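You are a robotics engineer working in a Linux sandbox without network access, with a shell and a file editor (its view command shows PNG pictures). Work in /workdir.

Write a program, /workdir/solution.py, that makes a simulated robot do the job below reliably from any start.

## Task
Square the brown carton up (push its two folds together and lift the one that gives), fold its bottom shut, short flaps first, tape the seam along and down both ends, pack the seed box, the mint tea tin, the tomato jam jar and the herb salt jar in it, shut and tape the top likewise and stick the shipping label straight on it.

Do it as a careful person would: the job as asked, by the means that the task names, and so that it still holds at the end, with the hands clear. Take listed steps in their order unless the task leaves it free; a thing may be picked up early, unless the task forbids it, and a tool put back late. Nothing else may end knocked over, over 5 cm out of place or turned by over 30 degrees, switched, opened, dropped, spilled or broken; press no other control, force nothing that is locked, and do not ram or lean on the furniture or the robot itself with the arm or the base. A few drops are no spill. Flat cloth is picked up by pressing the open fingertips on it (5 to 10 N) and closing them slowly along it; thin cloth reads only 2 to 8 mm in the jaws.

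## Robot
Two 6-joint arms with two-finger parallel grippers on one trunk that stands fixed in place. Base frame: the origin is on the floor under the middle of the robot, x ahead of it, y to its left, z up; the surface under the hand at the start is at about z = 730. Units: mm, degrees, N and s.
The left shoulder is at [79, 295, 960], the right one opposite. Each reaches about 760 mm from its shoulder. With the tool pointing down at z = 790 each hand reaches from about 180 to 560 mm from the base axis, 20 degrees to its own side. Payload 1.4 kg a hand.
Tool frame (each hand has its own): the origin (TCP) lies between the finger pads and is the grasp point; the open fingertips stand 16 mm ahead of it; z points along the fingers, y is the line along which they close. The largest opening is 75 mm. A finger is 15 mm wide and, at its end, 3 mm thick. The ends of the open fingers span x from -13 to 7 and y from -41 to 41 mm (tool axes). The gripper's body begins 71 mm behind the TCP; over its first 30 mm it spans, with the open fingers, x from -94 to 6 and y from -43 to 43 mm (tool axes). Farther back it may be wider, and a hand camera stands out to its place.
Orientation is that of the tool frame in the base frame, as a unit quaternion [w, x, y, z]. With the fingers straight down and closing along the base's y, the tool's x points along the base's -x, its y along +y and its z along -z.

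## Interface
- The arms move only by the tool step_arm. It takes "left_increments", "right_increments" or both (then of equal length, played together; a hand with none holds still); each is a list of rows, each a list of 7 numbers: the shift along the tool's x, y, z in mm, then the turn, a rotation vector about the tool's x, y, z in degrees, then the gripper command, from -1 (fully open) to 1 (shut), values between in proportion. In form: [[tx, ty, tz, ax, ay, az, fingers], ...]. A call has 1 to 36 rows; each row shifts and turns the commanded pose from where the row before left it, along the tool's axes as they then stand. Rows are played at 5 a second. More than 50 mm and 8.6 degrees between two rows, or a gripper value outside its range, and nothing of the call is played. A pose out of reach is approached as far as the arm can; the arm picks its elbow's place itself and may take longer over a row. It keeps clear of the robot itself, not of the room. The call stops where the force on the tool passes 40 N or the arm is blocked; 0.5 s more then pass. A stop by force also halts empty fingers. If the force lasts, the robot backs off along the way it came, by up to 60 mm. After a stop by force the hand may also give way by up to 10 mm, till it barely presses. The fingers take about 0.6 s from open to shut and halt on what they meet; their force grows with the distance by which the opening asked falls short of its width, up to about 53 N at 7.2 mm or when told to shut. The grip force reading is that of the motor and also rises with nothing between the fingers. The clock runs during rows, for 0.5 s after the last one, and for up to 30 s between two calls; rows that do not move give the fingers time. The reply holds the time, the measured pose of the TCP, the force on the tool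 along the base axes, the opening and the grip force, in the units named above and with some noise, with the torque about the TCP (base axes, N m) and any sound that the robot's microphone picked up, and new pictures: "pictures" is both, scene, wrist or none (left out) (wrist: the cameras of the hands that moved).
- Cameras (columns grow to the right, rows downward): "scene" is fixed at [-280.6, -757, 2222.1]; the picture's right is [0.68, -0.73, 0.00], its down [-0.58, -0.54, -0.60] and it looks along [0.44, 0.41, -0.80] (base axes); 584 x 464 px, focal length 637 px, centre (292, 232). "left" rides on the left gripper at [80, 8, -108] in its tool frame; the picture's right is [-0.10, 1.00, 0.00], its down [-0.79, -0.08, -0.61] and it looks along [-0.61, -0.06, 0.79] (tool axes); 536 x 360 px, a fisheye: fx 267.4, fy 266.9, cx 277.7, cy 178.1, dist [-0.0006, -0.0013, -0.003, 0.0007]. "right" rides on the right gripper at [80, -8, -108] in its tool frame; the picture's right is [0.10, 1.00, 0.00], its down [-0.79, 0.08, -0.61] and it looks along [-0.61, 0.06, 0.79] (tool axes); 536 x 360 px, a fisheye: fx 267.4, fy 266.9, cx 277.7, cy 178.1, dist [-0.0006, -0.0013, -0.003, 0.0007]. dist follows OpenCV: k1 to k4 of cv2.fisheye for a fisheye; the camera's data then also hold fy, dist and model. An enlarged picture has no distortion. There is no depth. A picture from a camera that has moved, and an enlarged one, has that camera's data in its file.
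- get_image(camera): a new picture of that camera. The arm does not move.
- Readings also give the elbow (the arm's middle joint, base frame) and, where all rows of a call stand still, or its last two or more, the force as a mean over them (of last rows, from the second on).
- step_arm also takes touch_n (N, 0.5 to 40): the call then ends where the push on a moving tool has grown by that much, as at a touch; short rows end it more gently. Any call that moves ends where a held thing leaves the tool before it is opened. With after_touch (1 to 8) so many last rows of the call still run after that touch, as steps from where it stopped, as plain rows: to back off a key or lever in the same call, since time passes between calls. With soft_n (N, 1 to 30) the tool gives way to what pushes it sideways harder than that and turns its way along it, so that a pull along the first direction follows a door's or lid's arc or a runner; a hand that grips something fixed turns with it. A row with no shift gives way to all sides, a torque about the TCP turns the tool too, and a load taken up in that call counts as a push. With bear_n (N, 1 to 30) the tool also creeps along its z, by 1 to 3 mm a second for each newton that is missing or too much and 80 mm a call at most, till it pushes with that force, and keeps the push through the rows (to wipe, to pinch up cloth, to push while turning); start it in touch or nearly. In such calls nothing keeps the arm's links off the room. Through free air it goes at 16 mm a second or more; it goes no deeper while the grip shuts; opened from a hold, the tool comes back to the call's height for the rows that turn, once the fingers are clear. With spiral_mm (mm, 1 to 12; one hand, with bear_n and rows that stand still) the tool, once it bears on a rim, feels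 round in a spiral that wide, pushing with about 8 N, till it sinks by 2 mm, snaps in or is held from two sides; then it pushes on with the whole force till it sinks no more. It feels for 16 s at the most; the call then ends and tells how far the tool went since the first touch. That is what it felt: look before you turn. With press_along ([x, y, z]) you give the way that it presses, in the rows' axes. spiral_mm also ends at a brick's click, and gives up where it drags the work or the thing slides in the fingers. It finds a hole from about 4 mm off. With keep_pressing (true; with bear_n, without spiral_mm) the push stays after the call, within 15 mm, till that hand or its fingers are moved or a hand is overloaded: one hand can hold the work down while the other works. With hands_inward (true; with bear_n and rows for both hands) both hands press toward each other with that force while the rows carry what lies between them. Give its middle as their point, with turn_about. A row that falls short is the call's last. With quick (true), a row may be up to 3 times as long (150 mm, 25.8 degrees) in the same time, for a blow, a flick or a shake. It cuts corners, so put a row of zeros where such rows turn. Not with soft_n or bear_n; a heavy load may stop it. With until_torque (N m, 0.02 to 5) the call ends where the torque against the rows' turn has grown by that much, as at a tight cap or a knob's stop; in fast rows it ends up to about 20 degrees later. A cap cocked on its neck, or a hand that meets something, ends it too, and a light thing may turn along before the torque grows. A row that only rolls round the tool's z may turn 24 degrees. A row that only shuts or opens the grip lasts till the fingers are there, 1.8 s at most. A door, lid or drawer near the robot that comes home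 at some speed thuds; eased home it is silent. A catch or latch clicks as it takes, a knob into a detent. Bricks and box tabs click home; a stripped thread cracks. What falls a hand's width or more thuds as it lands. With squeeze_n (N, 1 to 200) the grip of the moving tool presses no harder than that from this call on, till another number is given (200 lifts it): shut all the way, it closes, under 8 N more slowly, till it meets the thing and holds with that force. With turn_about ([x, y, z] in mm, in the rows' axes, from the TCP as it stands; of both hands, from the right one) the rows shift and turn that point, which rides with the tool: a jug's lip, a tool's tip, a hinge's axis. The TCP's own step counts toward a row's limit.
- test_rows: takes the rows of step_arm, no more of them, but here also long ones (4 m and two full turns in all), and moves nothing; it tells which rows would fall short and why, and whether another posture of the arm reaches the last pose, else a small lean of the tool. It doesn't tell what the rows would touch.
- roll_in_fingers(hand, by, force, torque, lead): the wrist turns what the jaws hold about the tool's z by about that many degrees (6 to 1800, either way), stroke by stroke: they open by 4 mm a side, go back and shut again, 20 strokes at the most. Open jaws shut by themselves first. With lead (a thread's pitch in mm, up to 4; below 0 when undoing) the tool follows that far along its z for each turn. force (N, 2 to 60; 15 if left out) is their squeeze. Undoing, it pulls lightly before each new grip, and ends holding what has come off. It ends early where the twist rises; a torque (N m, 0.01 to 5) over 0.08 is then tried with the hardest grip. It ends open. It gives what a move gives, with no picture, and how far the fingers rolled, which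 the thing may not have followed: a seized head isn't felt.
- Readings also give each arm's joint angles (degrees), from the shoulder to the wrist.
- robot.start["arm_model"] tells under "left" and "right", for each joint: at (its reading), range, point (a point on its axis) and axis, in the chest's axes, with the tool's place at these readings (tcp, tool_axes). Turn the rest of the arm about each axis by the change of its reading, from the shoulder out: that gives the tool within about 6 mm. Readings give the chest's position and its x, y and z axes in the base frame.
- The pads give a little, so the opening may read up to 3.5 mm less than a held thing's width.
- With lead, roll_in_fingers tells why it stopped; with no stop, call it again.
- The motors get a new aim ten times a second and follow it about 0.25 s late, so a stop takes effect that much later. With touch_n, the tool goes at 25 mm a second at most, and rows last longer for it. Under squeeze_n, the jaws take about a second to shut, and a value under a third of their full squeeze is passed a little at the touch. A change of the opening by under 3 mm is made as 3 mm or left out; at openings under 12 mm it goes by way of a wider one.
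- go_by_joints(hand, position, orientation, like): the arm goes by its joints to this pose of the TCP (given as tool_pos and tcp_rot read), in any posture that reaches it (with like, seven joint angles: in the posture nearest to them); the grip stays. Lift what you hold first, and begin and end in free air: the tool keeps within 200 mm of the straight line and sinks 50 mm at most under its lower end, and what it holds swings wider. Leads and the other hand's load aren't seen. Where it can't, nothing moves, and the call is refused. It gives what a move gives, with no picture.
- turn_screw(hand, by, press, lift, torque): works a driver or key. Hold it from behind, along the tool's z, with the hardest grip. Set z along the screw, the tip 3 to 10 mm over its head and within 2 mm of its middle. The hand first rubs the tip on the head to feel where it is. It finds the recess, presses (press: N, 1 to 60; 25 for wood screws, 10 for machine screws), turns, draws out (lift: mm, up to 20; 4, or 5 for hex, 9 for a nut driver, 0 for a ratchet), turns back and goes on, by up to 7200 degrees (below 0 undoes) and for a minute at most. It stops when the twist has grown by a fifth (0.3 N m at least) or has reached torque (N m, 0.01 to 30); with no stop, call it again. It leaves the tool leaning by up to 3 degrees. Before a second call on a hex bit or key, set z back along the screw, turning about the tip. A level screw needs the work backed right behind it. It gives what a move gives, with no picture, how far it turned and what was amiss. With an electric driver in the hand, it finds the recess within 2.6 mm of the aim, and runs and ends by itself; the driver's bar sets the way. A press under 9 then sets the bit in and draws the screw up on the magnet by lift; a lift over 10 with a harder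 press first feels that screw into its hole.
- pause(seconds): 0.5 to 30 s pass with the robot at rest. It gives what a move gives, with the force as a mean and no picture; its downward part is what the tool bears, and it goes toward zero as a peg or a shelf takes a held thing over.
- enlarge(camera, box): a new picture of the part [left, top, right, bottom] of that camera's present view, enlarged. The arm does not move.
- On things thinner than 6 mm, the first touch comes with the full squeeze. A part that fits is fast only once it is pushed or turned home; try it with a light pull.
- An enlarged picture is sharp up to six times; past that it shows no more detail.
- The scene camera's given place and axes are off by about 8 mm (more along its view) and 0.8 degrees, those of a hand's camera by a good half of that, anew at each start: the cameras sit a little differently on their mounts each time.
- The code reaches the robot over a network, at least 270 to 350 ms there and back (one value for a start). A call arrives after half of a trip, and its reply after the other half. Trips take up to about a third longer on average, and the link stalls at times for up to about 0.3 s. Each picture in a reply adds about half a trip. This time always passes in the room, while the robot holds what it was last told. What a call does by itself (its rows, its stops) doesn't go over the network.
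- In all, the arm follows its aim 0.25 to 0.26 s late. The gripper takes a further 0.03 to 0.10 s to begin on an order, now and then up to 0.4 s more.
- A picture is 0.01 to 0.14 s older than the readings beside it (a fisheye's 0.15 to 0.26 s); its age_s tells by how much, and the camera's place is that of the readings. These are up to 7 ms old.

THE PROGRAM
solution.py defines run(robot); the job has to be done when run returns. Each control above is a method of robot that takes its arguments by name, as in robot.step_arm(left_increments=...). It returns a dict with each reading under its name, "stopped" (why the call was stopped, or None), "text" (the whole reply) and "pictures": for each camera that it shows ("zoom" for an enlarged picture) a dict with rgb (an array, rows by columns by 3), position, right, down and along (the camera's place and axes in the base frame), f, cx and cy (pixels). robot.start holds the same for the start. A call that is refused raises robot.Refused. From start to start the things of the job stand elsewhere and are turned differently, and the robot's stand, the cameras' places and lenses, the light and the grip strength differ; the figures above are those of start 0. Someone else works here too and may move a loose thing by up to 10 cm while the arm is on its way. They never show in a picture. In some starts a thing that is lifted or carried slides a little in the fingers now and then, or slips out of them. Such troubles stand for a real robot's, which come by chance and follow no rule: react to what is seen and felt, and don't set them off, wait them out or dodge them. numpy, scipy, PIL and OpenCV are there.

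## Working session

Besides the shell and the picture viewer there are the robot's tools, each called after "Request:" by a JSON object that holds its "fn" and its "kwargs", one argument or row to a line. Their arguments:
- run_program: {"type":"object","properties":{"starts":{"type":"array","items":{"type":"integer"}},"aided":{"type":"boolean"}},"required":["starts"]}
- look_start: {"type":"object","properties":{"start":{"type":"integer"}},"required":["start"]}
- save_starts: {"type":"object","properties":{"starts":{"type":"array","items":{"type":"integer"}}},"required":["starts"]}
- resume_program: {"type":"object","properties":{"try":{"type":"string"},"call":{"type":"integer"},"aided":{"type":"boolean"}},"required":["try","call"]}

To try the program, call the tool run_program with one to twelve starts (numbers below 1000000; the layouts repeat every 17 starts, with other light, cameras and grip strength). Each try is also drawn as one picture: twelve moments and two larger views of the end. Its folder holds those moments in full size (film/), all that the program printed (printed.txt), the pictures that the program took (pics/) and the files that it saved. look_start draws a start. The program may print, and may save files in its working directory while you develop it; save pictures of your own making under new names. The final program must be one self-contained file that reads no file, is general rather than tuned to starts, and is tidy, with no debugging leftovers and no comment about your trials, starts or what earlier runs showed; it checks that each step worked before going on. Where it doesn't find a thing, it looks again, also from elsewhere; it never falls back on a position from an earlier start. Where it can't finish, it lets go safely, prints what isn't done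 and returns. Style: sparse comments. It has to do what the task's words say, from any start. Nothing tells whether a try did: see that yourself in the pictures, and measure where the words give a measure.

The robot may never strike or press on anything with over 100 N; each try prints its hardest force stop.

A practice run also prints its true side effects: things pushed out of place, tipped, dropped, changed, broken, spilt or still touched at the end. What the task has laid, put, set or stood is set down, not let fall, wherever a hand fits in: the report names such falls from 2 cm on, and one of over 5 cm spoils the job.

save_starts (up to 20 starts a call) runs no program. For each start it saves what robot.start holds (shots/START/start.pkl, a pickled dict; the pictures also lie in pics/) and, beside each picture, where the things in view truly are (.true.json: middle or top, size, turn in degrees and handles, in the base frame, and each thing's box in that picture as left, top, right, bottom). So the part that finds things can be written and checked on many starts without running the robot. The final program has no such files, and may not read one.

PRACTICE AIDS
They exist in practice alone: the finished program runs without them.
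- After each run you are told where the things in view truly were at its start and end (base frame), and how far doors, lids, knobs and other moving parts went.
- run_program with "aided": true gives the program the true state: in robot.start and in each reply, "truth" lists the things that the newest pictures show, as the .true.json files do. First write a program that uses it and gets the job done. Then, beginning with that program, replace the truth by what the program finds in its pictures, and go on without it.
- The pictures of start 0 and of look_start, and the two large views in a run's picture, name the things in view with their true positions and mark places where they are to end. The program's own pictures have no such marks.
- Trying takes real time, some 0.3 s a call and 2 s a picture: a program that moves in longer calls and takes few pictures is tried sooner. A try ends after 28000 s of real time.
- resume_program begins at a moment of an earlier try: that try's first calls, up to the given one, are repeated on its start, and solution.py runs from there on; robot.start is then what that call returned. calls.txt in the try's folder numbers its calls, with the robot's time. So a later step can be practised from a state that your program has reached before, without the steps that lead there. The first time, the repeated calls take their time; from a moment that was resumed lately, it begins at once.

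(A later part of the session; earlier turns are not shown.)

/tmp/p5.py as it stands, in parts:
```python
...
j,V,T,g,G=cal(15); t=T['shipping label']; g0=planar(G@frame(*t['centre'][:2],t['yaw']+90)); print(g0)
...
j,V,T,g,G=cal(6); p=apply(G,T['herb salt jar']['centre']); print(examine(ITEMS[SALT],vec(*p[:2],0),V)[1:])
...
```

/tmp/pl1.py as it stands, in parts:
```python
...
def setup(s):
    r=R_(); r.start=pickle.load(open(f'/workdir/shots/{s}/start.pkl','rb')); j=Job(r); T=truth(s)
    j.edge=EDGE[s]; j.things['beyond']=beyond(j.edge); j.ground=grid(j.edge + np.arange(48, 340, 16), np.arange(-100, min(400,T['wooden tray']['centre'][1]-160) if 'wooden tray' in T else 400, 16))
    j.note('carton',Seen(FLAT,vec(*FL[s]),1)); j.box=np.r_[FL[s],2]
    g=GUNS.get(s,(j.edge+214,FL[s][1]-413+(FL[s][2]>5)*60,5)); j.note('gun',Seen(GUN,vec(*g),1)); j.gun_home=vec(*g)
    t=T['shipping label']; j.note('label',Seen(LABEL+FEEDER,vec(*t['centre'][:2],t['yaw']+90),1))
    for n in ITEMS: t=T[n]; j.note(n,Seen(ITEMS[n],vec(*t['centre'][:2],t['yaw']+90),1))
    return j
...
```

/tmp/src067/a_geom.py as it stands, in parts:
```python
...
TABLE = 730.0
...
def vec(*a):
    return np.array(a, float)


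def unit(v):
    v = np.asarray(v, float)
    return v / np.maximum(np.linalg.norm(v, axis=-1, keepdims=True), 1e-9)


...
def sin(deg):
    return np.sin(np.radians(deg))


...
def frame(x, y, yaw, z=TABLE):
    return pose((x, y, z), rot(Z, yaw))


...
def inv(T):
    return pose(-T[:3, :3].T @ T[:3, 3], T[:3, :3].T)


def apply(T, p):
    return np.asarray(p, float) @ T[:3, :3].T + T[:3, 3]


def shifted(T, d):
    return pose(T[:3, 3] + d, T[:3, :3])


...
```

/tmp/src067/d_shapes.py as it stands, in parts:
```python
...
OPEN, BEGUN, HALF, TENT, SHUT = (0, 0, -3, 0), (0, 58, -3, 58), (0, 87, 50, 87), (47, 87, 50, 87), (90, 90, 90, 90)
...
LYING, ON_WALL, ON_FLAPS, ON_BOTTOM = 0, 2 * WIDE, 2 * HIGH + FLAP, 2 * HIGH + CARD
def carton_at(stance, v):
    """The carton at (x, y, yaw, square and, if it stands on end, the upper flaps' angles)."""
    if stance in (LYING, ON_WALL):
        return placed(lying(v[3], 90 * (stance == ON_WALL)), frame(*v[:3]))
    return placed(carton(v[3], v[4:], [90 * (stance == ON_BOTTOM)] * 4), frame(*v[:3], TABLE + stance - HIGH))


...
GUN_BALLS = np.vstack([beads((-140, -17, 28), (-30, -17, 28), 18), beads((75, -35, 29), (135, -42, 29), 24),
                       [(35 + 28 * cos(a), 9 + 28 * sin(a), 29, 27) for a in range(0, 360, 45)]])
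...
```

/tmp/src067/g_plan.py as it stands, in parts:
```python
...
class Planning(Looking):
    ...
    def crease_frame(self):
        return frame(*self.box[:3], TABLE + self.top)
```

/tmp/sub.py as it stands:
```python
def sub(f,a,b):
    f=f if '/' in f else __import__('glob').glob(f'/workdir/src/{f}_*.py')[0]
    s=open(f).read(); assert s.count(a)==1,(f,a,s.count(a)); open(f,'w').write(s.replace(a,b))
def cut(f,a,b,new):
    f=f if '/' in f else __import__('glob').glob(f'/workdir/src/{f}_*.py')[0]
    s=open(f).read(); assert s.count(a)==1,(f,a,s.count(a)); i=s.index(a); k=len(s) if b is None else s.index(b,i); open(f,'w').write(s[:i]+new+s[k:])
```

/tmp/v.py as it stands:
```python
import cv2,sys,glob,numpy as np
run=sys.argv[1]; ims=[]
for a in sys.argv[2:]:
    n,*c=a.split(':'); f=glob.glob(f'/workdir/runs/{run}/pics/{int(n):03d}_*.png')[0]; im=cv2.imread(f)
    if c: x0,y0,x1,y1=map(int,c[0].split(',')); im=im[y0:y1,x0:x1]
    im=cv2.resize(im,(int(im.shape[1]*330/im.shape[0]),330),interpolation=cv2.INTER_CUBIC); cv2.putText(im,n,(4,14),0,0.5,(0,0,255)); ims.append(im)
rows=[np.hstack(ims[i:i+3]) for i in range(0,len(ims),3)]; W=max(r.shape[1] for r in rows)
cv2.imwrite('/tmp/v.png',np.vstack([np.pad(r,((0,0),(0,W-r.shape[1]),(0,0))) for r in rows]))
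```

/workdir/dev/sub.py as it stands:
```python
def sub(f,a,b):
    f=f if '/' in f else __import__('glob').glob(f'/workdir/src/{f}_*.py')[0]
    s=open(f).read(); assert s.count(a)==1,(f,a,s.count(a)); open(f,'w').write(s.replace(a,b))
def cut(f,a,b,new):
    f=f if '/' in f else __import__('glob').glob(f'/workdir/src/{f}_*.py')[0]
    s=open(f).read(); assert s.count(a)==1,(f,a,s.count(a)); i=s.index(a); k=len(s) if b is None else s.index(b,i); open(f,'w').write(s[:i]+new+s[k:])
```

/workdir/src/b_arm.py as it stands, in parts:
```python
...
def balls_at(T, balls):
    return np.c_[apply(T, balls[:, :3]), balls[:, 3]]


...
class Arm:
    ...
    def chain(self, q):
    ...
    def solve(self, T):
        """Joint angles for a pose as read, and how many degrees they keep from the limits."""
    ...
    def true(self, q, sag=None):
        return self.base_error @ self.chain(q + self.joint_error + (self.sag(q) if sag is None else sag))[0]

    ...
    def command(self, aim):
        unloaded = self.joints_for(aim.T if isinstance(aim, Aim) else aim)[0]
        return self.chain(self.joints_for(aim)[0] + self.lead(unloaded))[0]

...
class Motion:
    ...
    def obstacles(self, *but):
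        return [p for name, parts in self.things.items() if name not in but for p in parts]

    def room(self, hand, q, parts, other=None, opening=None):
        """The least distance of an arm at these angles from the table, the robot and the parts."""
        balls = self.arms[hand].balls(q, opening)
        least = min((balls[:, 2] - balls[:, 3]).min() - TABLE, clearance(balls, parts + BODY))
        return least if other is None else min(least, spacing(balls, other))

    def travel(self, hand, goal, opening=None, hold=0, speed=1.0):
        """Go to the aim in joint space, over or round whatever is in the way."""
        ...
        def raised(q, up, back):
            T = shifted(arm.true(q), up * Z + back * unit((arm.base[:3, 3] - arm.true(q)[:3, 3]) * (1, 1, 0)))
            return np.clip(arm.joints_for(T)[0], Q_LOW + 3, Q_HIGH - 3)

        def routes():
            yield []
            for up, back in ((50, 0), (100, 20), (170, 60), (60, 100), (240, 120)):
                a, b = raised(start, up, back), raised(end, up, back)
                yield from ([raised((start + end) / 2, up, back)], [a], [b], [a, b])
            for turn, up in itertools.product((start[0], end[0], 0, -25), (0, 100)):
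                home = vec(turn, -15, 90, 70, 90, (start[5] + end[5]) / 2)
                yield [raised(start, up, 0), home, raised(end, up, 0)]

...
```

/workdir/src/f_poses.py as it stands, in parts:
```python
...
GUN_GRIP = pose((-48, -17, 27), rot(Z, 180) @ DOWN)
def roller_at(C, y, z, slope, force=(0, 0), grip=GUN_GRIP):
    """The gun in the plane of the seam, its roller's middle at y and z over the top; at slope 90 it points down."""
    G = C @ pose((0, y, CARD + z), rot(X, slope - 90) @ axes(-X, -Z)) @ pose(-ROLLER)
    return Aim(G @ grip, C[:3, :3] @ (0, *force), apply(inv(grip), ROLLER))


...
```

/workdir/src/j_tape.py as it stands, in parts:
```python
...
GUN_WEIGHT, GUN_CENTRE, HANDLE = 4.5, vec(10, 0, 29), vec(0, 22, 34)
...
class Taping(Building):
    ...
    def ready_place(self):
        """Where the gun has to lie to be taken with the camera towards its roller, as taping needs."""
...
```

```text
<run_path>.Trouble: the tape gun could not be handled

t872 real 2137 cpu 316

start 13: the program ran to its end; ended at 532 s after 197 calls; force stops 0; side effects: none; picture: runs/068_start13/film.png
truly, at the start (base frame, mm): brown carton middle [255.0, -105.0, 732.0], turned -61.0 degrees; seed box middle [259.0, 257.0, 745.0], turned -159.0 degrees; brown carton inside top [216.0, -127.0, 813.0], turned -61.0 degrees; mint tea tin middle [321.0, 99.0, 762.0], turned -31.0 degrees; tomato jam jar middle [213.0, 96.0, 761.0], turned -127.0 degrees; herb salt jar middle [389.0, 279.0, 759.0], turned 81.0 degrees; shipping label middle [452.0, 114.0, 805.0], turned -80.0 degrees; brown carton left top flap middle [315.0, -32.0, 738.0], turned to 0.0 degrees (shut 90.0, open 0.0); brown carton front top flap middle [335.0, -61.0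, 732.0], turned to 0.0 degrees (shut 90.0, open 0.0); brown carton left wall middle [238.0, -74.0, 738.0], turned to 2.0 degrees (shut 90.0, open 0.0); label feeder middle [478.0, 118.0, 767.0], turned -80.0 degrees; brown carton back top flap middle [413.0, -201.0, 741.0], turned to 0.0 degrees (shut 90.0, open 0.0); brown carton back wall middle [333.0, -245.0, 741.0], turned to 178.0 degrees (shut 90.0, open 0.0); brown carton left bottom flap middle [162.0, -117.0, 738.0], turned to 0.0 degrees (shut 90.0, open 0.0); brown carton front bottom flap middle [175.0, -149.0, 732.0], turned to 0.0 degrees (shut 90.0, open 0.0); brown carton back bottom flap middle [253.0, -289.0, 741.0], turned to 0.0 degrees (shut 90.0, open 0.0)
truly, at the end (base frame, mm): brown carton middle [255.0, -105.0, 732.0], turned -61.0 degrees; seed box middle [259.0, 257.0, 745.0], turned -159.0 degrees; brown carton inside top [216.0, -127.0, 813.0], turned -61.0 degrees; mint tea tin middle [321.0, 99.0, 762.0], turned -31.0 degrees; tomato jam jar middle [213.0, 96.0, 761.0], turned -127.0 degrees; herb salt jar middle [389.0, 279.0, 759.0], turned 81.0 degrees; shipping label middle [452.0, 114.0, 805.0], turned -80.0 degrees; brown carton back bottom flap middle [253.0, -289.0, 741.0], turned to 0.0 degrees (shut 90.0, open 0.0); brown carton back wall middle [333.0, -245.0, 741.0], turned to 178.0 degrees (shut 90.0, open 0.0); red tape gun middle [342.0, -525.0, 759.0], turned 22.0 degrees; brown carton back top flap middle [413.0, -201.0, 741.0], turned to 0.0 degrees (shut 90.0, open 0.0); wooden tray middle [330.0, 546.0, 747.0], turned -90.0 degrees; brown carton front bottom flap middle [175.0, -149.0, 732.0], turned to 0.0 degrees (shut 90.0, open 0.0); brown carton left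 bottom flap middle [162.0, -117.0, 738.0], turned to 0.0 degrees (shut 90.0, open 0.0); label feeder middle [478.0, 118.0, 767.0], turned -80.0 degrees; brown carton left wall middle [238.0, -74.0, 738.0], turned to 2.0 degrees (shut 90.0, open 0.0)
truly, parts that move: brown carton left top flap turns from 90 (shut) to 0 (open) degrees: 0 at the start, 0 to 0 on the way, 0 at the end; brown carton front top flap turns from 90 (shut) to 0 (open) degrees: 0 at the start, 0 to 0 on the way, 0 at the end; brown carton left wall turns from 90 (shut) to 0 (open) degrees: 2 at the start, 2 to 2 on the way, 2 at the end; brown carton back top flap turns from 90 (shut) to 0 (open) degrees: 0 at the start, 0 to 0 on the way, 0 at the end; brown carton back wall turns from 90 (shut) to 0 (open) degrees: 178 at the start, 178 to 178 on the way, 178 at the end; brown carton left bottom flap turns from 90 (shut) to 0 (open) degrees: 0 at the start, 0 to 0 on the way, 0 at the end; brown carton front bottom flap turns from 90 (shut) to 0 (open) degrees: 0 at the start, 0 to 0 on the way, 0 at the end; brown carton back bottom flap turns from 90 (shut) to 0 (open) degrees: 0 at the start, 0 to 0 on the way, 0 at the end
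0:0 1:83 Mishap: test drop
ok 2:244 Mishap: test drop
Mishap: stopped in row 7 (right hand): the held thing left the tool; the commanded pose is now the measured one
ok 3:442 Mishap: test drop
ok 4:486 END
t532 real 1481 cpu 99

start 15: the program ran to its end; ended at 1245 s after 333 calls; force stops 0; side effects: none; picture: runs/068_start15/film.png
truly, at the start (base frame, mm): brown carton middle [397.0, -143.0, 732.0], turned -57.0 degrees; seed box middle [391.0, 76.0, 745.0], turned 82.0 degrees; brown carton inside top [360.0, -168.0, 813.0], turned -57.0 degrees; mint tea tin middle [397.0, 258.0, 762.0], turned 37.0 degrees; tomato jam jar middle [311.0, 126.0, 761.0], turned -21.0 degrees; herb salt jar middle [379.0, 349.0, 759.0], turned 39.0 degrees; shipping label middle [582.0, 162.0, 805.0], turned -95.0 degrees; brown carton left bottom flap middle [305.0, -161.0, 738.0], turned to 0.0 degrees (shut 90.0, open 0.0); brown carton left wall middle [378.0, -114.0, 738.0], turned to 2.0 degrees (shut 90.0, open 0.0); brown carton front bottom flap middle [320.0, -193.0, 732.0], turned to 0.0 degrees (shut 90.0, open 0.0); brown carton left top flap middle [451.0, -66.0, 738.0], turned to 0.0 degrees (shut 90.0, open 0.0); brown carton front top flap middle [474.0, -94.0, 732.0], turned to 0.0 degrees (shut 90.0, open 0.0); brown carton back bottom flap middle [407.0, -327.0, 741.0], turned to 0.0 degrees (shut 90.0, open 0.0); brown carton back wall middle [484.0, -278.0, 741.0], turned to 178.0 degrees (shut 90.0, open 0.0); brown carton right bottom flap middle [430.0, -355.0, 735.0], turned to -0.0 degrees (shut 90.0, open 0.0); brown carton back top flap middle [561.0, -228.0, 741.0], turned to 0.0 degrees (shut 90.0, open 0.0)
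truly, at the end (base frame, mm): seed box middle [391.0, 76.0, 745.0], turned 82.0 degrees; brown carton inside top [355.0, -113.0, 814.0], turned -68.0 degrees; mint tea tin middle [397.0, 258.0, 762.0], turned 37.0 degrees; tomato jam jar middle [311.0, 126.0, 761.0], turned -21.0 degrees; herb salt jar middle [379.0, 349.0, 759.0], turned 39.0 degrees; shipping label middle [582.0, 162.0, 805.0], turned -95.0 degrees; brown carton back bottom flap middle [372.0, -279.0, 741.0], turned to 0.6 degrees (shut 90.0, open 0.0); brown carton right bottom flap middle [389.0, -310.0, 735.0], turned to -0.2 degrees (shut 90.0, open 0.0); brown carton back wall middle [456.0, -244.0, 741.0], turned to 178.0 degrees (shut 90.0, open 0.0); brown carton right wall middle [470.0, -277.0, 735.0], turned to 2.0 degrees (shut 90.0, open 0.0); brown carton front bottom flap middle [311.0, -131.0, 732.0], turned to 0.2 degrees (shut 90.0, open 0.0); brown carton left bottom flap middle [302.0, -97.0, 738.0], turned to 0.2 degrees (shut 90.0, open 0.0); wooden tray middle [430.0, 596.0, 747.0], turned -90.0 degrees; brown carton back top flap middle [541.0, -210.0, 741.0], turned to 0.2 degrees (shut 90.0, open 0.0); brown carton right top flap middle [551.0, -244.0, 735.0], turned to 0.0 degrees (shut 90.0, open 0.0); brown carton left wall middle [383.0, -64.0, 738.0], turned to 2.0 degrees (shut 90.0, open 0.0)
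truly, parts that move: brown carton left bottom flap turns from 90 (shut) to 0 (open) degrees: 0 at the start, 0 to 0.2 on the way, 0.2 at the end; brown carton left wall turns from 90 (shut) to 0 (open) degrees: 2 at the start, 2 to 2 on the way, 2 at the end; brown carton front bottom flap turns from 90 (shut) to 0 (open) degrees: 0 at the start, 0 to 0.2 on the way, 0.2 at the end; brown carton left top flap turns from 90 (shut) to 0 (open) degrees: 0 at the start, 0 to 0.3 on the way, 0.3 at the end; brown carton front top flap turns from 90 (shut) to 0 (open) degrees: 0 at the start, 0 to 0.1 on the way, 0.1 at the end; brown carton back bottom flap turns from 90 (shut) to 0 (open) degrees: 0 at the start, 0 to 0.6 on the way, 0.6 at the end; brown carton back wall turns from 90 (shut) to 0 (open) degrees: 178 at the start, 178 to 178 on the way, 178 at the end; brown carton right bottom flap turns from 90 (shut) to 0 (open) degrees: -0 at the start, -0.2 to -0 on the way, -0.2 at the end
0:0 1:135 Mishap: test drop
ok 2:291 Mishap: test drop
Mishap: the jaws read 0.0 mm
Mishap: the jaws read 0.0 mm
Mishap: the jaws read 0.0 mm
Mishap: the jaws read 0.0 mm
Mishap: the jaws read 0.0 mm
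Mishap: the jaws read 0.0 mm
Mishap: the jaws read 0.0 mm
Mishap: the jaws read 0.0 mm
n(place)
    ~~~~~~~~~~~~~~~~~^^^^^^^
  File "solution.py", line 1949, in look_for_gun
    self.seek('gun', self.look('right', spots, 3, (300, 420)) + [self.overview(spots)], True)
    ~~~~~~~~~^^^^^^^^^^^^^^^^^^^^^^^^^^^^^^^^^^^^^^^^^^^^^^^^^^^^^^^^^^^^^^^^^^^^^^^^^^^^^^^^
  File "solution.py", line 990, in seek
    raise Trouble(f'the {name} is nowhere to be seen')
<run_path>.Trouble: the gun is nowhere to be seen

t1244 real 2889 cpu 499
```

```bash
cd /workdir; for s in 0 2 3 4 5 6; do echo "== $s"; grep -h "^NOTE gun\|^DROP\|^TAKE\|^!!" runs/068_start$s/dbg.txt | cut -c1-75 | uniq | head -24; done
```

```text
== 0
NOTE gun (508,-453,31) 0.50 (0,0,10) true (486,-473,759) 117
NOTE gun (512,-450,30) 0.58 (0,0,10) true (486,-473,759) 117
TAKE True (0,180,0) (0,)
NOTE gun (474,-448,48) 1.00 (0,0,10) true (450,-471,759) 136
NOTE gun (473,-453,48) 0.55 (0,0,10) true (450,-471,759) 136
TAKE True (180,-0,-0) ()
DROP at 0.59
NOTE gun (473,-453,48) 1.00 (0,0,10) true (474,-453,759) 135
NOTE gun (482,-449,48) 0.44 (0,0,10) true (474,-453,759) 135
TAKE True (180,-0,-0) ()
DROP at 0.66
NOTE gun (482,-449,48) 1.00 (0,0,10) true (520,-402,760) 135
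NOTE gun (541,-379,48) 0.69 (0,0,10) true (520,-402,760) 135
TAKE False (180,-0,-0) ()
NOTE gun (541,-377,48) 0.57 (0,0,10) true (520,-402,760) 135
TAKE True (0,180,0) (0,)
NOTE gun (502,-446,56) 1.00 (0,0,10) true (479,-470,759) 144
NOTE gun (502,-451,56) 0.61 (0,0,10) true (479,-470,759) 144
TAKE True (180,-0,-0) ()
DROP at 0.89
NOTE gun (596,-403,125) 0.56 (4,-9,0) true (571,-418,779) 211
NOTE gun (597,-401,124) 0.49 (4,-9,0) true (571,-418,779) 211
NOTE gun (595,-394,127) 0.50 (4,-9,0) true (571,-409,779) 213
NOTE gun (596,-394,128) 0.46 (4,-9,0) true (571,-409,779) 213
== 2
NOTE gun (611,-517,-9) 0.54 (0,0,10) true (596,-534,759) 79
NOTE gun (610,-517,-9) 0.43 (0,0,10) true (596,-534,759) 79
TAKE True (0,156,0) (0,)
NOTE gun (486,-531,40) 1.00 (0,0,10) true (473,-543,759) 128
NOTE gun (488,-530,40) 0.56 (0,0,10) true (473,-543,759) 128
TAKE True (180,-0,-0) ()
DROP at 0.54
NOTE gun (488,-530,40) 1.00 (0,0,10) true (493,-532,759) 128
NOTE gun (507,-518,40) 0.67 (0,0,10) true (493,-532,759) 128
TAKE False (180,-0,-0) ()
NOTE gun (507,-516,40) 0.57 (0,0,10) true (493,-532,759) 128
TAKE True (0,180,0) (0,)
NOTE gun (486,-531,40) 1.00 (0,0,10) true (472,-546,759) 129
NOTE gun (486,-535,41) 0.56 (0,0,10) true (472,-546,759) 129
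TAKE True (180,-0,-0) ()
DROP at 0.45
NOTE gun (648,-554,88) 0.57 (0,0,10) true (637,-572,759) 177
NOTE gun (648,-554,88) 0.50 (0,0,10) true (637,-572,759) 177
NOTE gun (641,-548,86) 0.59 (0,0,10) true (630,-567,759) 175
NOTE gun (644,-548,88) 0.42 (0,0,10) true (630,-567,759) 175
NOTE gun (725,-644,128) 0.47 (0,0,10) true (712,-667,759) 217
NOTE gun (725,-644,129) 0.39 (0,0,10) true (712,-667,759) 217
NOTE gun (725,-647,126) 0.49 (0,0,10) true (714,-668,759) 216
NOTE gun (727,-648,129) 0.34 (0,0,10) true (714,-668,759) 216
== 3
NOTE gun (368,-456,3) 0.60 (0,0,10) true (394,-450,759) 95
NOTE gun (368,-454,3) 0.54 (0,0,10) true (394,-450,759) 95
TAKE True (0,180,0) (0,)
NOTE gun (336,-448,24) 1.00 (0,0,10) true (364,-444,759) 116
NOTE gun (336,-448,24) 0.62 (0,0,10) true (364,-444,759) 116
TAKE True (180,-0,-0) ()
DROP at 0.23
NOTE gun (470,-479,43) 0.56 (0,0,10) true (494,-471,759) 135
NOTE gun (470,-480,43) 0.58 (0,0,10) true (494,-471,759) 135
TAKE True (0,180,0) (0,)
NOTE gun (447,-469,64) 1.00 (0,0,10) true (471,-463,759) 157
NOTE gun (444,-471,65) 0.57 (0,0,10) true (471,-463,759) 157
TAKE True (180,-0,-0) ()
NOTE gun (444,-471,65) 1.00 (0,0,10) true (471,-463,759) 156
NOTE gun (444,-471,64) 0.58 (0,0,10) true (471,-463,759) 156
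TAKE True (180,-0,-0) ()
DROP at 0.70
NOTE gun (444,-471,64) 1.00 (0,0,10) true (502,-396,759) 156
NOTE gun (478,-403,64) 0.55 (0,0,10) true (502,-396,759) 156
TAKE False (180,-0,-0) ()
NOTE gun (477,-403,64) 0.50 (0,0,10) true (502,-396,759) 156
TAKE True (0,180,0) (0,)
NOTE gun (447,-439,64) 1.00 (0,0,10) true (472,-434,759) 156
NOTE gun (446,-442,64) 0.55 (0,0,10) true (472,-434,759) 156
== 4
NOTE gun (437,-549,4) 0.61 (0,0,10) true (444,-550,759) 95
NOTE gun (441,-551,4) 0.56 (0,0,10) true (444,-550,759) 95
TAKE True (0,180,0) (0,)
NOTE gun (436,-543,24) 1.00 (0,0,10) true (438,-544,759) 115
NOTE gun (435,-548,25) 0.57 (0,0,10) true (438,-544,759) 115
TAKE True (180,-0,-0) ()
DROP at 0.48
!! stopped in row 1 (right hand): the held thing left the tool; the command
NOTE gun (653,-573,101) 0.53 (0,0,10) true (665,-570,759) 192
NOTE gun (662,-570,102) 0.51 (0,0,10) true (665,-570,759) 192
NOTE gun (662,-571,105) 0.55 (0,0,10) true (670,-569,759) 195
NOTE gun (666,-568,105) 0.47 (0,0,10) true (670,-569,759) 195
NOTE gun (663,-569,107) 0.48 (0,0,10) true (673,-568,759) 196
NOTE gun (668,-566,107) 0.44 (0,0,10) true (673,-568,759) 196
NOTE gun (657,-563,105) 0.48 (0,0,10) true (668,-562,759) 194
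NOTE gun (660,-564,102) 0.46 (0,0,10) true (668,-562,759) 194
NOTE gun (664,-566,105) 0.50 (0,0,10) true (676,-562,759) 199
NOTE gun (672,-561,109) 0.45 (0,0,10) true (676,-562,759) 199
NOTE gun (664,-558,106) 0.55 (0,0,10) true (672,-557,759) 195
NOTE gun (668,-556,105) 0.44 (0,0,10) true (672,-557,759) 195
NOTE gun (667,-558,107) 0.49 (0,0,10) true (677,-556,759) 196
NOTE gun (671,-556,106) 0.47 (0,0,10) true (677,-556,759) 196
NOTE gun (671,-557,107) 0.50 (0,0,10) true (682,-555,759) 198
NOTE gun (676,-556,108) 0.46 (0,0,10) true (682,-555,759) 198
== 5
NOTE gun (539,-493,5) 0.59 (0,0,10) true (544,-500,759) 95
NOTE gun (542,-496,5) 0.46 (0,0,10) true (544,-500,759) 95
TAKE True (0,180,0) (0,)
NOTE gun (506,-514,32) 1.00 (0,0,10) true (507,-520,759) 122
NOTE gun (505,-517,32) 0.45 (0,0,10) true (507,-520,759) 122
TAKE True (180,-0,-0) ()
DROP at 0.73
NOTE gun (505,-517,32) 1.00 (0,0,10) true (556,-495,759) 123
NOTE gun (554,-490,33) 0.46 (0,0,10) true (556,-495,759) 123
TAKE False (180,-0,-0) ()
NOTE gun (556,-486,33) 0.49 (0,0,10) true (556,-495,759) 123
TAKE True (0,168,0) (0,)
NOTE gun (535,-482,40) 1.00 (0,0,10) true (535,-488,759) 130
NOTE gun (532,-484,40) 0.46 (0,0,10) true (535,-488,759) 130
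TAKE True (180,-0,-0) ()
DROP at 0.95
NOTE gun (631,-401,124) 0.44 (4,-9,0) true (630,-397,779) 213
NOTE gun (633,-398,122) 0.48 (4,-9,0) true (630,-397,779) 213
!! stopped in row 6 (right hand): the held thing left the tool; the command
NOTE gun (641,-382,94) 0.49 (0,0,10) true (646,-388,761) 188
NOTE gun (642,-378,97) 0.61 (0,0,10) true (646,-388,761) 188
NOTE gun (532,-484,40) 1.00 (0,0,10) true (529,-486,759) 131
NOTE gun (527,-483,40) 0.46 (0,0,10) true (529,-486,759) 131
TAKE True (180,-0,-0) ()
== 6
NOTE gun (557,-456,-3) 0.65 (0,0,10) true (556,-453,759) 87
NOTE gun (557,-455,-3) 0.48 (0,0,10) true (556,-453,759) 87
TAKE True (0,156,0) (0,)
NOTE gun (550,-470,48) 1.00 (0,0,10) true (548,-466,759) 139
NOTE gun (553,-469,48) 0.61 (0,0,10) true (548,-466,759) 139
TAKE True (180,-0,-0) ()
DROP at 0.87
NOTE gun (778,-500,110) 0.51 (0,0,10) true (783,-497,759) 202
NOTE gun (775,-490,113) 0.46 (0,0,10) true (783,-497,759) 202
NOTE gun (796,-494,111) 0.46 (0,0,10) true (803,-490,759) 203
NOTE gun (799,-492,114) 0.49 (0,0,10) true (803,-490,759) 203
NOTE gun (802,-493,111) 0.44 (0,0,10) true (809,-489,759) 204
NOTE gun (805,-490,116) 0.56 (0,0,10) true (809,-489,759) 204
NOTE gun (818,-491,115) 0.50 (0,0,10) true (823,-487,759) 205
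NOTE gun (819,-490,116) 0.55 (0,0,10) true (823,-487,759) 205
NOTE gun (816,-491,112) 0.53 (0,0,10) true (823,-487,759) 205
NOTE gun (819,-489,116) 0.56 (0,0,10) true (823,-487,759) 205
NOTE gun (817,-491,112) 0.49 (0,0,10) true (823,-487,759) 205
NOTE gun (819,-489,117) 0.52 (0,0,10) true (823,-487,759) 205
NOTE gun (816,-492,111) 0.47 (0,0,10) true (823,-487,759) 205
NOTE gun (819,-489,117) 0.57 (0,0,10) true (823,-487,759) 205
NOTE gun (816,-492,112) 0.48 (0,0,10) true (823,-487,759) 205
NOTE gun (819,-489,117) 0.55 (0,0,10) true (823,-487,759) 205
NOTE gun (816,-492,111) 0.41 (0,0,10) true (823,-487,759) 205
```

```bash
cd /workdir; for s in 0 5; do echo "== $s"; grep -h "^NOTE gun\|^DROP\|^TAKE\|^!!" runs/068_start$s/dbg.txt | cut -c1-62 | uniq | tail -n +25 | head -12; done; for s in 8 9 11 12 13 15; do echo "== $s"; grep -h "^NOTE gun\|^DROP\|^TAKE\|^!!" runs/068_start$s/dbg.txt | sed -n '/DROP/,$p' | grep -v " 1.00 " | cut -c1-62 | sed 's/NOTE gun //; s/ (0,0,10)//' | awk '{k=$0; sub(/^\([^)]*\) [0-9.]+ /,"",k); if (k!=p) print; p=k}' | head -22 | tr '\n' ';'; echo; done
```

```text
== 0
== 5
NOTE gun (527,-483,40) 1.00 (0,0,10) true (531,-486,759) 131
NOTE gun (529,-481,41) 0.54 (0,0,10) true (531,-486,759) 131
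TAKE True (180,-0,-0) ()
DROP at 0.97
NOTE gun (677,-508,105) 0.50 (4,-9,0) true (679,-503,779) 194
NOTE gun (676,-507,105) 0.47 (4,-9,0) true (679,-503,779) 194
NOTE gun (684,-496,111) 0.44 (4,-9,0) true (686,-491,779) 200
NOTE gun (683,-494,109) 0.50 (4,-9,0) true (686,-491,779) 200
NOTE gun (694,-500,117) 0.41 (4,-9,0) true (696,-494,779) 206
NOTE gun (693,-497,114) 0.54 (4,-9,0) true (696,-494,779) 206
NOTE gun (707,-491,117) 0.55 (4,-9,0) true (708,-485,779) 206
NOTE gun (708,-487,113) 0.51 (4,-9,0) true (708,-485,779) 206
== 8
DROP at 0.41;(616,-581,61) 0.57 true (623,-587,759) 151;(488,-544,32) 0.57 true (490,-548,759) 122;TAKE True (180,-0,-0) ();(488,-543,33) 0.60 true (489,-548,759) 122;TAKE True (180,-0,-0) ();DROP at 0.99;(618,-512,110) 0.45 (4,-9,0) true (622,-509,779) 200;(639,-503,127) 0.44 (4,-9,0) true (638,-500,779) 216;(662,-505,117) 0.50 (4,-9,0) true (666,-503,779) 208;!! stopped in row 5 (right hand): the held thing left the tool;(682,-503,115) 0.53 (4,-9,0) true (686,-501,779) 207;(695,-494,116) 0.48 (4,-9,0) true (702,-491,779) 206;(709,-470,114) 0.45 (4,-9,0) true (714,-468,779) 205;(708,-466,113) 0.46 (4,-9,0) true (712,-460,779) 204;(711,-460,112) 0.47 (4,-9,0) true (716,-456,779) 203;(719,-456,118) 0.44 (4,-9,0) true (722,-453,779) 206;(716,-453,114) 0.42 (4,-9,0) true (721,-449,779) 205;(716,-448,114) 0.42 (4,-9,0) true (721,-446,779) 205;
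== 9
DROP at 0.22;(568,-556,28) 0.52 true (580,-558,759) 119;TAKE True (0,146,0) (0,);(520,-559,33) 0.59 true (528,-557,759) 123;TAKE True (180,-0,-0) ();(520,-561,33) 0.60 true (529,-558,759) 123;TAKE True (180,-0,-0) ();DROP at 0.34;(644,-557,51) 0.60 true (658,-557,759) 143;(530,-574,31) 0.58 true (539,-573,759) 120;TAKE True (180,-0,-0) ();(529,-572,31) 0.49 true (537,-571,759) 121;TAKE True (0,156,0) (0,);(516,-560,33) 0.57 true (524,-558,759) 123;TAKE True (180,-0,-0) ();DROP at 0.25;(621,-553,64) 0.59 true (635,-553,759) 156;(512,-565,33) 0.58 true (521,-560,759) 124;TAKE True (180,-0,-0) ();
== 11
DROP at 0.80;(629,-411,43) 0.57 true (620,-417,760) 132;TAKE False (180,-0,-0) ();(628,-410,42) 0.47 true (620,-417,760) 132;TAKE True (0,146,0) (0,);(545,-484,41) 0.54 true (536,-489,759) 130;TAKE True (180,-0,-0) ();DROP at 0.33;(728,-510,83) 0.49 true (724,-518,759) 173;(727,-509,82) 0.50 true (723,-518,759) 173;(730,-510,84) 0.55 true (725,-519,759) 174;
== 12
DROP at 0.70;(532,-398,40) 0.50 true (546,-390,759) 130;TAKE False (180,-0,-0) ();(533,-397,39) 0.58 true (546,-390,759) 130;TAKE True (0,180,0) (0,);(528,-445,57) 0.59 true (545,-434,759) 147;TAKE True (180,-0,-0) ();DROP at 0.57;(558,-414,56) 0.51 true (573,-407,759) 146;TAKE False (180,-0,-0) ();(559,-415,56) 0.54 true (573,-407,759) 146;TAKE True (0,168,0) (0,);(530,-447,56) 0.60 true (547,-436,759) 147;TAKE True (180,-0,-0) ();DROP at 0.80;(664,-403,128) 0.47 (4,-9,0) true (677,-382,779) 221;!! stopped in row 4 (right hand): the force on the tool passed;!! stopped in row 2 (right hand): the force on the tool passed;!! stopped in row 4 (right hand): the force on the tool passed;(685,-386,141) 0.38 (4,-9,0) true (694,-372,779) 232;TAKE False (-88,-24,24) (-36,);(697,-384,141) 0.44 (4,-9,0) true (706,-367,779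) 230;
== 13
DROP at 0.40;(528,-541,46) 0.61 true (533,-556,759) 137;TAKE True (0,180,0) (-14,);(419,-532,74) 0.52 true (420,-544,759) 162;TAKE True (180,-0,-0) ();(417,-530,76) 0.53 true (418,-542,759) 164;TAKE True (180,-0,-0) ();DROP at 0.30;(519,-522,112) 0.47 true (524,-536,759) 201;TAKE True (176,-0,-37) (-14,);(417,-538,74) 0.60 true (418,-549,759) 162;TAKE True (180,-0,-0) ();!! stopped in row 7 (right hand): the held thing left the tool;(464,-558,79) 0.53 true (465,-570,759) 169;TAKE True (176,-0,-37) (0,);(418,-536,73) 0.56 true (419,-548,759) 161;TAKE True (180,-0,-0) ();(415,-537,74) 0.54 true (416,-549,759) 162;TAKE True (180,-0,-0) ();DROP at 0.56;(436,-491,73) 0.60 true (437,-501,759) 161;TAKE False (180,-0,-0) (0,);
== 15
DROP at 0.31;(508,-519,67) 0.59 true (504,-530,759) 157;TAKE True (0,180,0) (-14,);(496,-503,64) 0.59 true (491,-512,759) 153;TAKE True (180,-0,-0) ();(496,-501,63) 0.64 true (490,-510,759) 153;TAKE True (180,-0,-0) ();DROP at 0.87;(692,-435,159) 0.48 true (691,-446,759) 248;(696,-426,161) 0.56 true (696,-437,759) 251;(697,-422,163) 0.47 true (696,-434,759) 252;(695,-420,163) 0.45 true (696,-431,759) 253;(704,-415,160) 0.49 true (704,-426,759) 250;(735,-407,161) 0.42 true (736,-419,759) 251;(741,-404,161) 0.48 true (743,-416,759) 251;(746,-402,162) 0.44 true (748,-413,759) 252;
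```

```bash
cd /workdir; cat dev/v.py | head -20; grep -n -A14 "DROP at 0.89" runs/068_start0/dbg.txt | cut -c1-150; grep -B4 -A2 "left the tool" runs/068_start13/dbg.txt | cut -c1-150; grep -A12 "DROP at 0.33" runs/068_start11/dbg.txt | cut -c1-150
```

```text
# v.py RUN n[:x0,y0,x1,y1] ... : the first picture at or after call n of log.pkl -> /tmp/v.png
import cv2,sys,pickle,numpy as np
ims=[]
for a in sys.argv[1:]:
    if '_start' in a: L=pickle.load(open(f'/workdir/runs/{a}/log.pkl','rb'))[1]; continue
    n,*c=a.split(':'); n=int(n); n+=(n<0)*(len(L)+1)
    while not L[n-1][2].get('pictures'): n+=1
    im=list(L[n-1][2]['pictures'].values())[0]['rgb']; im=np.ascontiguousarray((cv2.imdecode(np.frombuffer(im,np.uint8),1) if isinstance(im,bytes) else np.asarray(im,np.uint8))[...,::-1])
    if c: x0,y0,x1,y1=map(int,c[0].split(',')); im=im[y0:y1,x0:x1]
    im=cv2.resize(im,(int(im.shape[1]*300/im.shape[0]),300),interpolation=cv2.INTER_AREA if im.shape[0]>300 else cv2.INTER_CUBIC); cv2.putText(im,str(n),(4,14),0,0.5,(0,0,255)); ims.append(im)
rows=[np.hstack(ims[i:i+3]) for i in range(0,len(ims),3)]; W=max(r.shape[1] for r in rows)
cv2.imwrite('/tmp/v.png',np.vstack([np.pad(r,((0,0),(0,W-r.shape[1]),(0,0))) for r in rows]))
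106:DROP at 0.89
107-  108 t306 dropping:2340<dropping:2338<travel:452<fetch_gun:2005<attemp R(601,-370,1037) f(2,-1,-0) w0 
108-  109 t308 dropping:2340<with_gun:1987<drop:2343 R(600,-370,1037) f(0,-0,-1) w60 
109-  110 t308 dropping:2340<rise:399<with_gun:1988<drop:2343 R(603,-369,1056) f(-0,-1,-1) w60 
110-  111 t314 dropping:2340<travel:452<look:949<look_for_gun:1949<with_gun R(384,-435,931) f(2,-1,0) w60 
111-  113 t317 dropping:2340<travel:452<look:949<look_for_gun:1949<with_gun R(520,-540,950) f(-1,1,0) w60 
112-  115 t322 dropping:2340<travel:452<look:949<look_for_gun:1949<with_gun R(558,-180,920) f(4,1,1) w60 
113-NOTE gun (596,-403,125) 0.56 (4,-9,0) true (571,-418,779) 211
114-  118 t336 dropping:2340<travel:452<take_gun:1891<roll_gun:1939<attempt R(634,-443,852) f(0,-0,1) w60 
115-NOTE gun (597,-401,124) 0.49 (4,-9,0) true (571,-418,779) 211
116-  121 t340 dropping:2340<take_gun:1896<roll_gun:1939<attempt:1615<with_ R(665,-449,794) f(-0,-3,13) w60 
117-  122 t342 dropping:2340<take_gun:1897<roll_gun:1939<attempt:1615<with_ R(652,-444,778) f(-1,-1,7) w0 
118-  123 t344 dropping:2340<attempt:1621<with_gun:1990<drop:2343 R(662,-443,786) f(-2,1,3) w24 
119-  124 t346 dropping:2340<attempt:1624<with_gun:1990<drop:2343 R(635,-446,868) f(2,-1,-0) w24 
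120-  125 t348 dropping:2340<with_gun:1987<drop:2343 R(633,-446,868) f(4,-2,-1) w60 
  119 t342 dropping:2340<take_gun:1897<fetch_gun:1999<attempt:1615<with R(421,-589,741) f(1,-0,3) w22 
TAKE True (180,-0,-0) ()
  120 t345 dropping:2340<fetch_gun:2002<attempt:1615<with_gun:1990<drop R(422,-591,792) f(-1,2,-6) w22 
ANCHOR right True
!! stopped in row 7 (right hand): the held thing left the tool; the commanded pose is now the measured one
  122 t349 dropping:2340<travel:452<fetch_gun:2005<attempt:1615<with_gu R(489,-579,817) f(-1,0,-1) w0 
  123 t350 dropping:2340<attempt:1621<with_gun:1990<drop:2343 R(487,-578,815) f(1,-1,0) w24 
DROP at 0.33
  92 t263 dropping:2340<dropping:2338<travel:452<fetch_gun:2005<attemp R(645,-492,878) f(3,-2,-1) w0 
  93 t264 dropping:2340<attempt:1621<with_gun:1990<drop:2343 R(645,-493,877) f(-2,1,-0) w24 
  94 t267 dropping:2340<attempt:1624<with_gun:1990<drop:2343 R(616,-499,959) f(0,-0,-1) w24 
  95 t268 dropping:2340<with_gun:1987<drop:2343 R(614,-498,958) f(2,-1,-1) w60 
  96 t269 dropping:2340<rise:399<with_gun:1988<drop:2343 R(616,-500,981) f(-4,3,-0) w60 
  97 t273 dropping:2340<travel:452<look:949<look_for_gun:1949<with_gun R(459,-353,920) f(2,-1,0) w60 
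  99 t278 dropping:2340<travel:452<look:949<look_for_gun:1949<with_gun R(385,-461,926) f(2,-1,0) w60 
  101 t283 dropping:2340<travel:452<look:949<look_for_gun:1949<with_gun R(500,-580,947) f(-2,2,-1) w60 
NOTE gun (728,-510,83) 0.49 (0,0,10) true (724,-518,759) 173
  104 t301 dropping:2340<travel:452<take_gun:1891<shift_gun:1959<fetch_ R(694,-567,828) f(1,-1,1) w60 
  107 t307 dropping:2340<travel:452<look:949<find_again:1416<take_gun:1 R(575,-452,916) f(1,-0,-0) w60 
  109 t313 dropping:2340<travel:452<look:949<find_again:1416<take_gun:1 R(670,-412,976) f(2,1,1) w60 
```

```bash
cd /workdir; python3 dev/v.py 068_start0 112 114 116 119 068_start11 98 100 102 108 110
```

```text
(no output)
```

View /tmp/v.png

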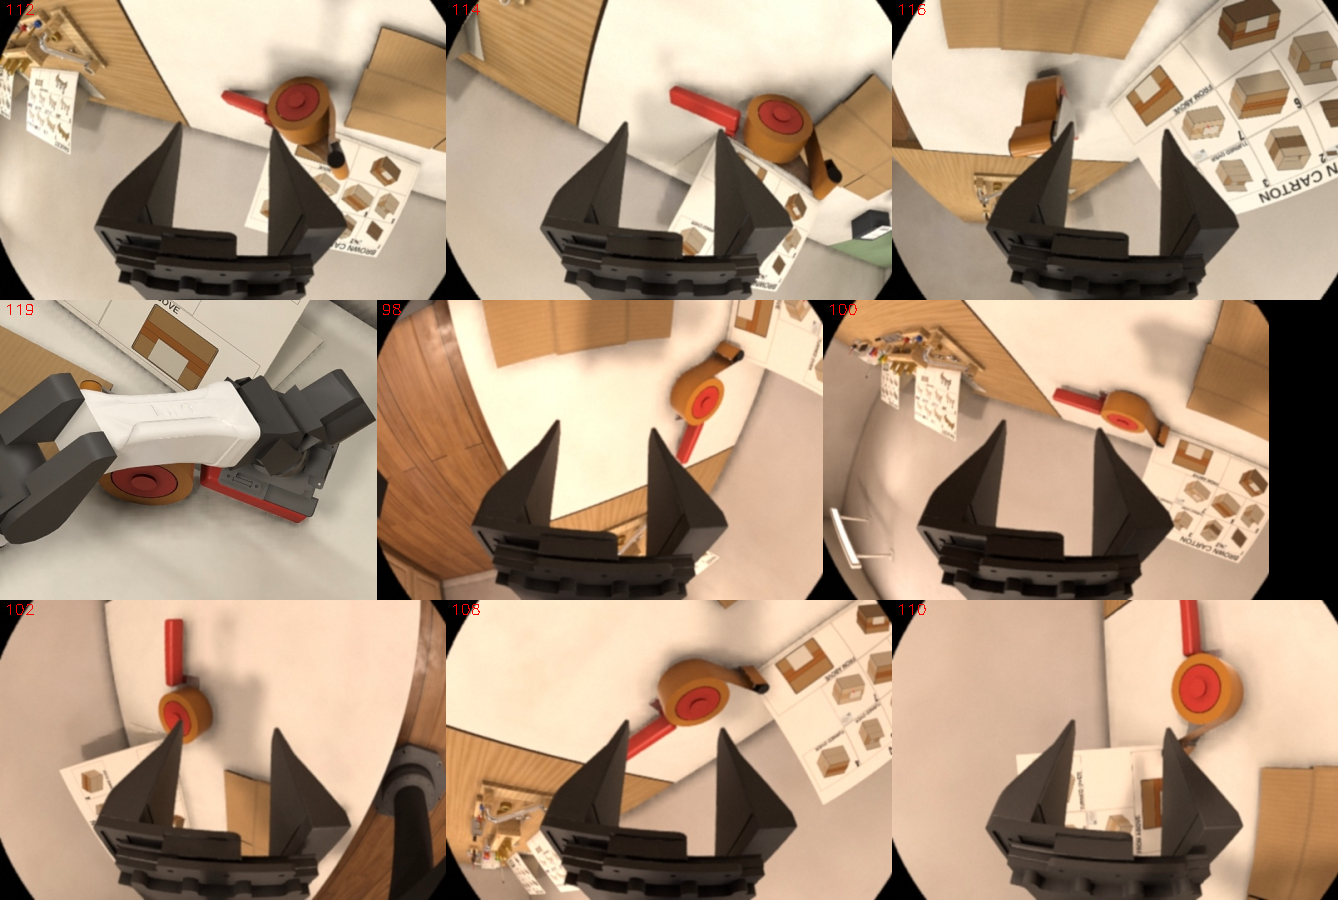

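```bash
cd /workdir; cat > /tmp/e5.py <<'E'
exec(open('/tmp/sub.py').read())
sub('b','''        def routes():
            yield []
''','''        def straightened(t, up, back):
            q = start + t * (end - start)
            bulge = (arm.true(q) - (1 - t) * arm.true(start) - t * arm.true(end))[:3, 3]
            return raised(q, up * sin(180 * t), back * sin(180 * t) + bulge[:2] @ unit((arm.true(q) - arm.base)[:2, 3]))

        def routes():
            for up, back in ((0, 40), (30, 40), (0, 0), (30, 0)) * bool(arm.load):  # a heavy load is kept well within reach
                yield [straightened(t, up, back) for t in (0.25, 0.5, 0.75)]
            yield []
''')
E
python3 /tmp/e5.py; cat > /tmp/p3.py <<'E'
__name__='x'
exec(open('/workdir/dev/pl1.py').read())
I=lambda v:'('+','.join('%.0f'%x for x in v)+')'
for s,box,top in ((4,(410,-150,36),ON_FLAPS),(4,(425,-150,31),ON_BOTTOM),(2,(485,-163,41),ON_FLAPS),(2,(490,-100,41),ON_BOTTOM),(13,(395,-195,31),ON_FLAPS),(10,(410,-165,31),ON_BOTTOM),(6,(485,-163,41),ON_FLAPS)):
    j=setup(s); j.top=top; j.box=np.r_[box,90,TENT]; j.things['carton']=carton_at(top,j.box)
    j.left.read=j.left.cmd=j.left.chain(vec(-12,-12,100,75,90,0))[0]
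    j.obst=j.obstacles; 
    place=j.ready_place() if 0 else {4:(436,-543,24),2:(486,-531,40),13:(417,-538,74),10:(394,-650,16),6:(550,-470,48)}[s]
    del j.things['gun']; G=frame(*place); a=j.right; a.opening=22
    a.load,a.carried=[(GUN_WEIGHT*Z,apply(inv(GUN_GRIP),GUN_CENTRE))],balls_at(inv(GUN_GRIP),GUN_BALLS)
    a.cmd=a.read=a.command(shifted(G@GUN_GRIP,50*Z))
    def play(paths,*_,**k):
        P=paths['right']; qs=[a.solve(T) for T in P]
        print(s,len(P),'margin %.0f room %.0f'%(min(m for q,m in qs),min(j.room('right',q,j.obstacles()) for q,m in qs)),*[I(apply(a.true(q)@inv(GUN_GRIP),GUN_CENTRE)-TABLE*Z) for q,m in qs[::len(P)//6]])
    j.play=play
    j.travel('right',roller_at(j.crease_frame(),-185,-35,115),speed=0.7)
    a.load=[]; j.travel('right',roller_at(j.crease_frame(),-185,-35,115),speed=0.7)
E
python3 /tmp/p3.py
```

```text
4 42 margin 8 room 30 (454,-534,86) (494,-512,114) (529,-477,153) (549,-437,192) (562,-409,220) (572,-391,242)
4 42 margin 8 room 24 (454,-534,86) (492,-511,112) (525,-475,149) (545,-435,185) (557,-407,210) (568,-389,230)
4 41 margin 8 room 33 (453,-535,83) (487,-517,97) (518,-490,116) (539,-459,135) (552,-431,150) (562,-413,162) (570,-400,174)
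4 41 margin 8 room 25 (453,-535,83) (486,-516,96) (515,-488,113) (535,-455,130) (547,-428,142) (557,-410,151) (565,-398,161)
2 40 margin 19 room 27 (503,-520,86) (542,-504,107) (582,-479,138) (615,-449,175) (639,-421,206) (657,-399,233) (670,-384,253)
2 40 margin 18 room 26 (502,-520,87) (542,-504,121) (581,-479,168) (612,-449,221) (636,-420,229) (654,-399,235) (667,-383,242)
2 40 margin 18 room 41 (502,-519,83) (543,-497,93) (584,-464,109) (619,-423,128) (645,-382,145) (664,-349,161) (676,-324,176)
2 40 margin 19 room 33 (502,-519,83) (541,-496,92) (580,-462,106) (614,-420,122) (639,-380,135) (658,-347,148) (670,-323,161)
13 33 margin 22 room 52 (425,-524,83) (460,-522,94) (498,-517,118) (530,-503,155) (547,-482,196) (549,-461,229) (545,-444,251)
13 33 margin 22 room 46 (425,-523,83) (458,-521,93) (495,-514,115) (526,-500,150) (542,-479,188) (545,-459,218) (542,-442,239)
10 42 margin 13 room 51 (414,-643,84) (462,-618,99) (507,-574,121) (535,-516,142) (549,-466,157) (556,-430,170)
10 42 margin 13 room 44 (414,-643,84) (460,-616,97) (503,-571,117) (531,-513,135) (544,-462,147) (551,-428,159)
6 42 margin 10 room 24 (564,-458,87) (602,-441,123) (633,-419,175) (652,-399,229) (664,-386,275) (674,-378,313)
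6 47 margin 10 room 36 (564,-457,91) (593,-439,144) (613,-418,214) (618,-396,292) (614,-381,361) (610,-370,420) (661,-380,303)
```

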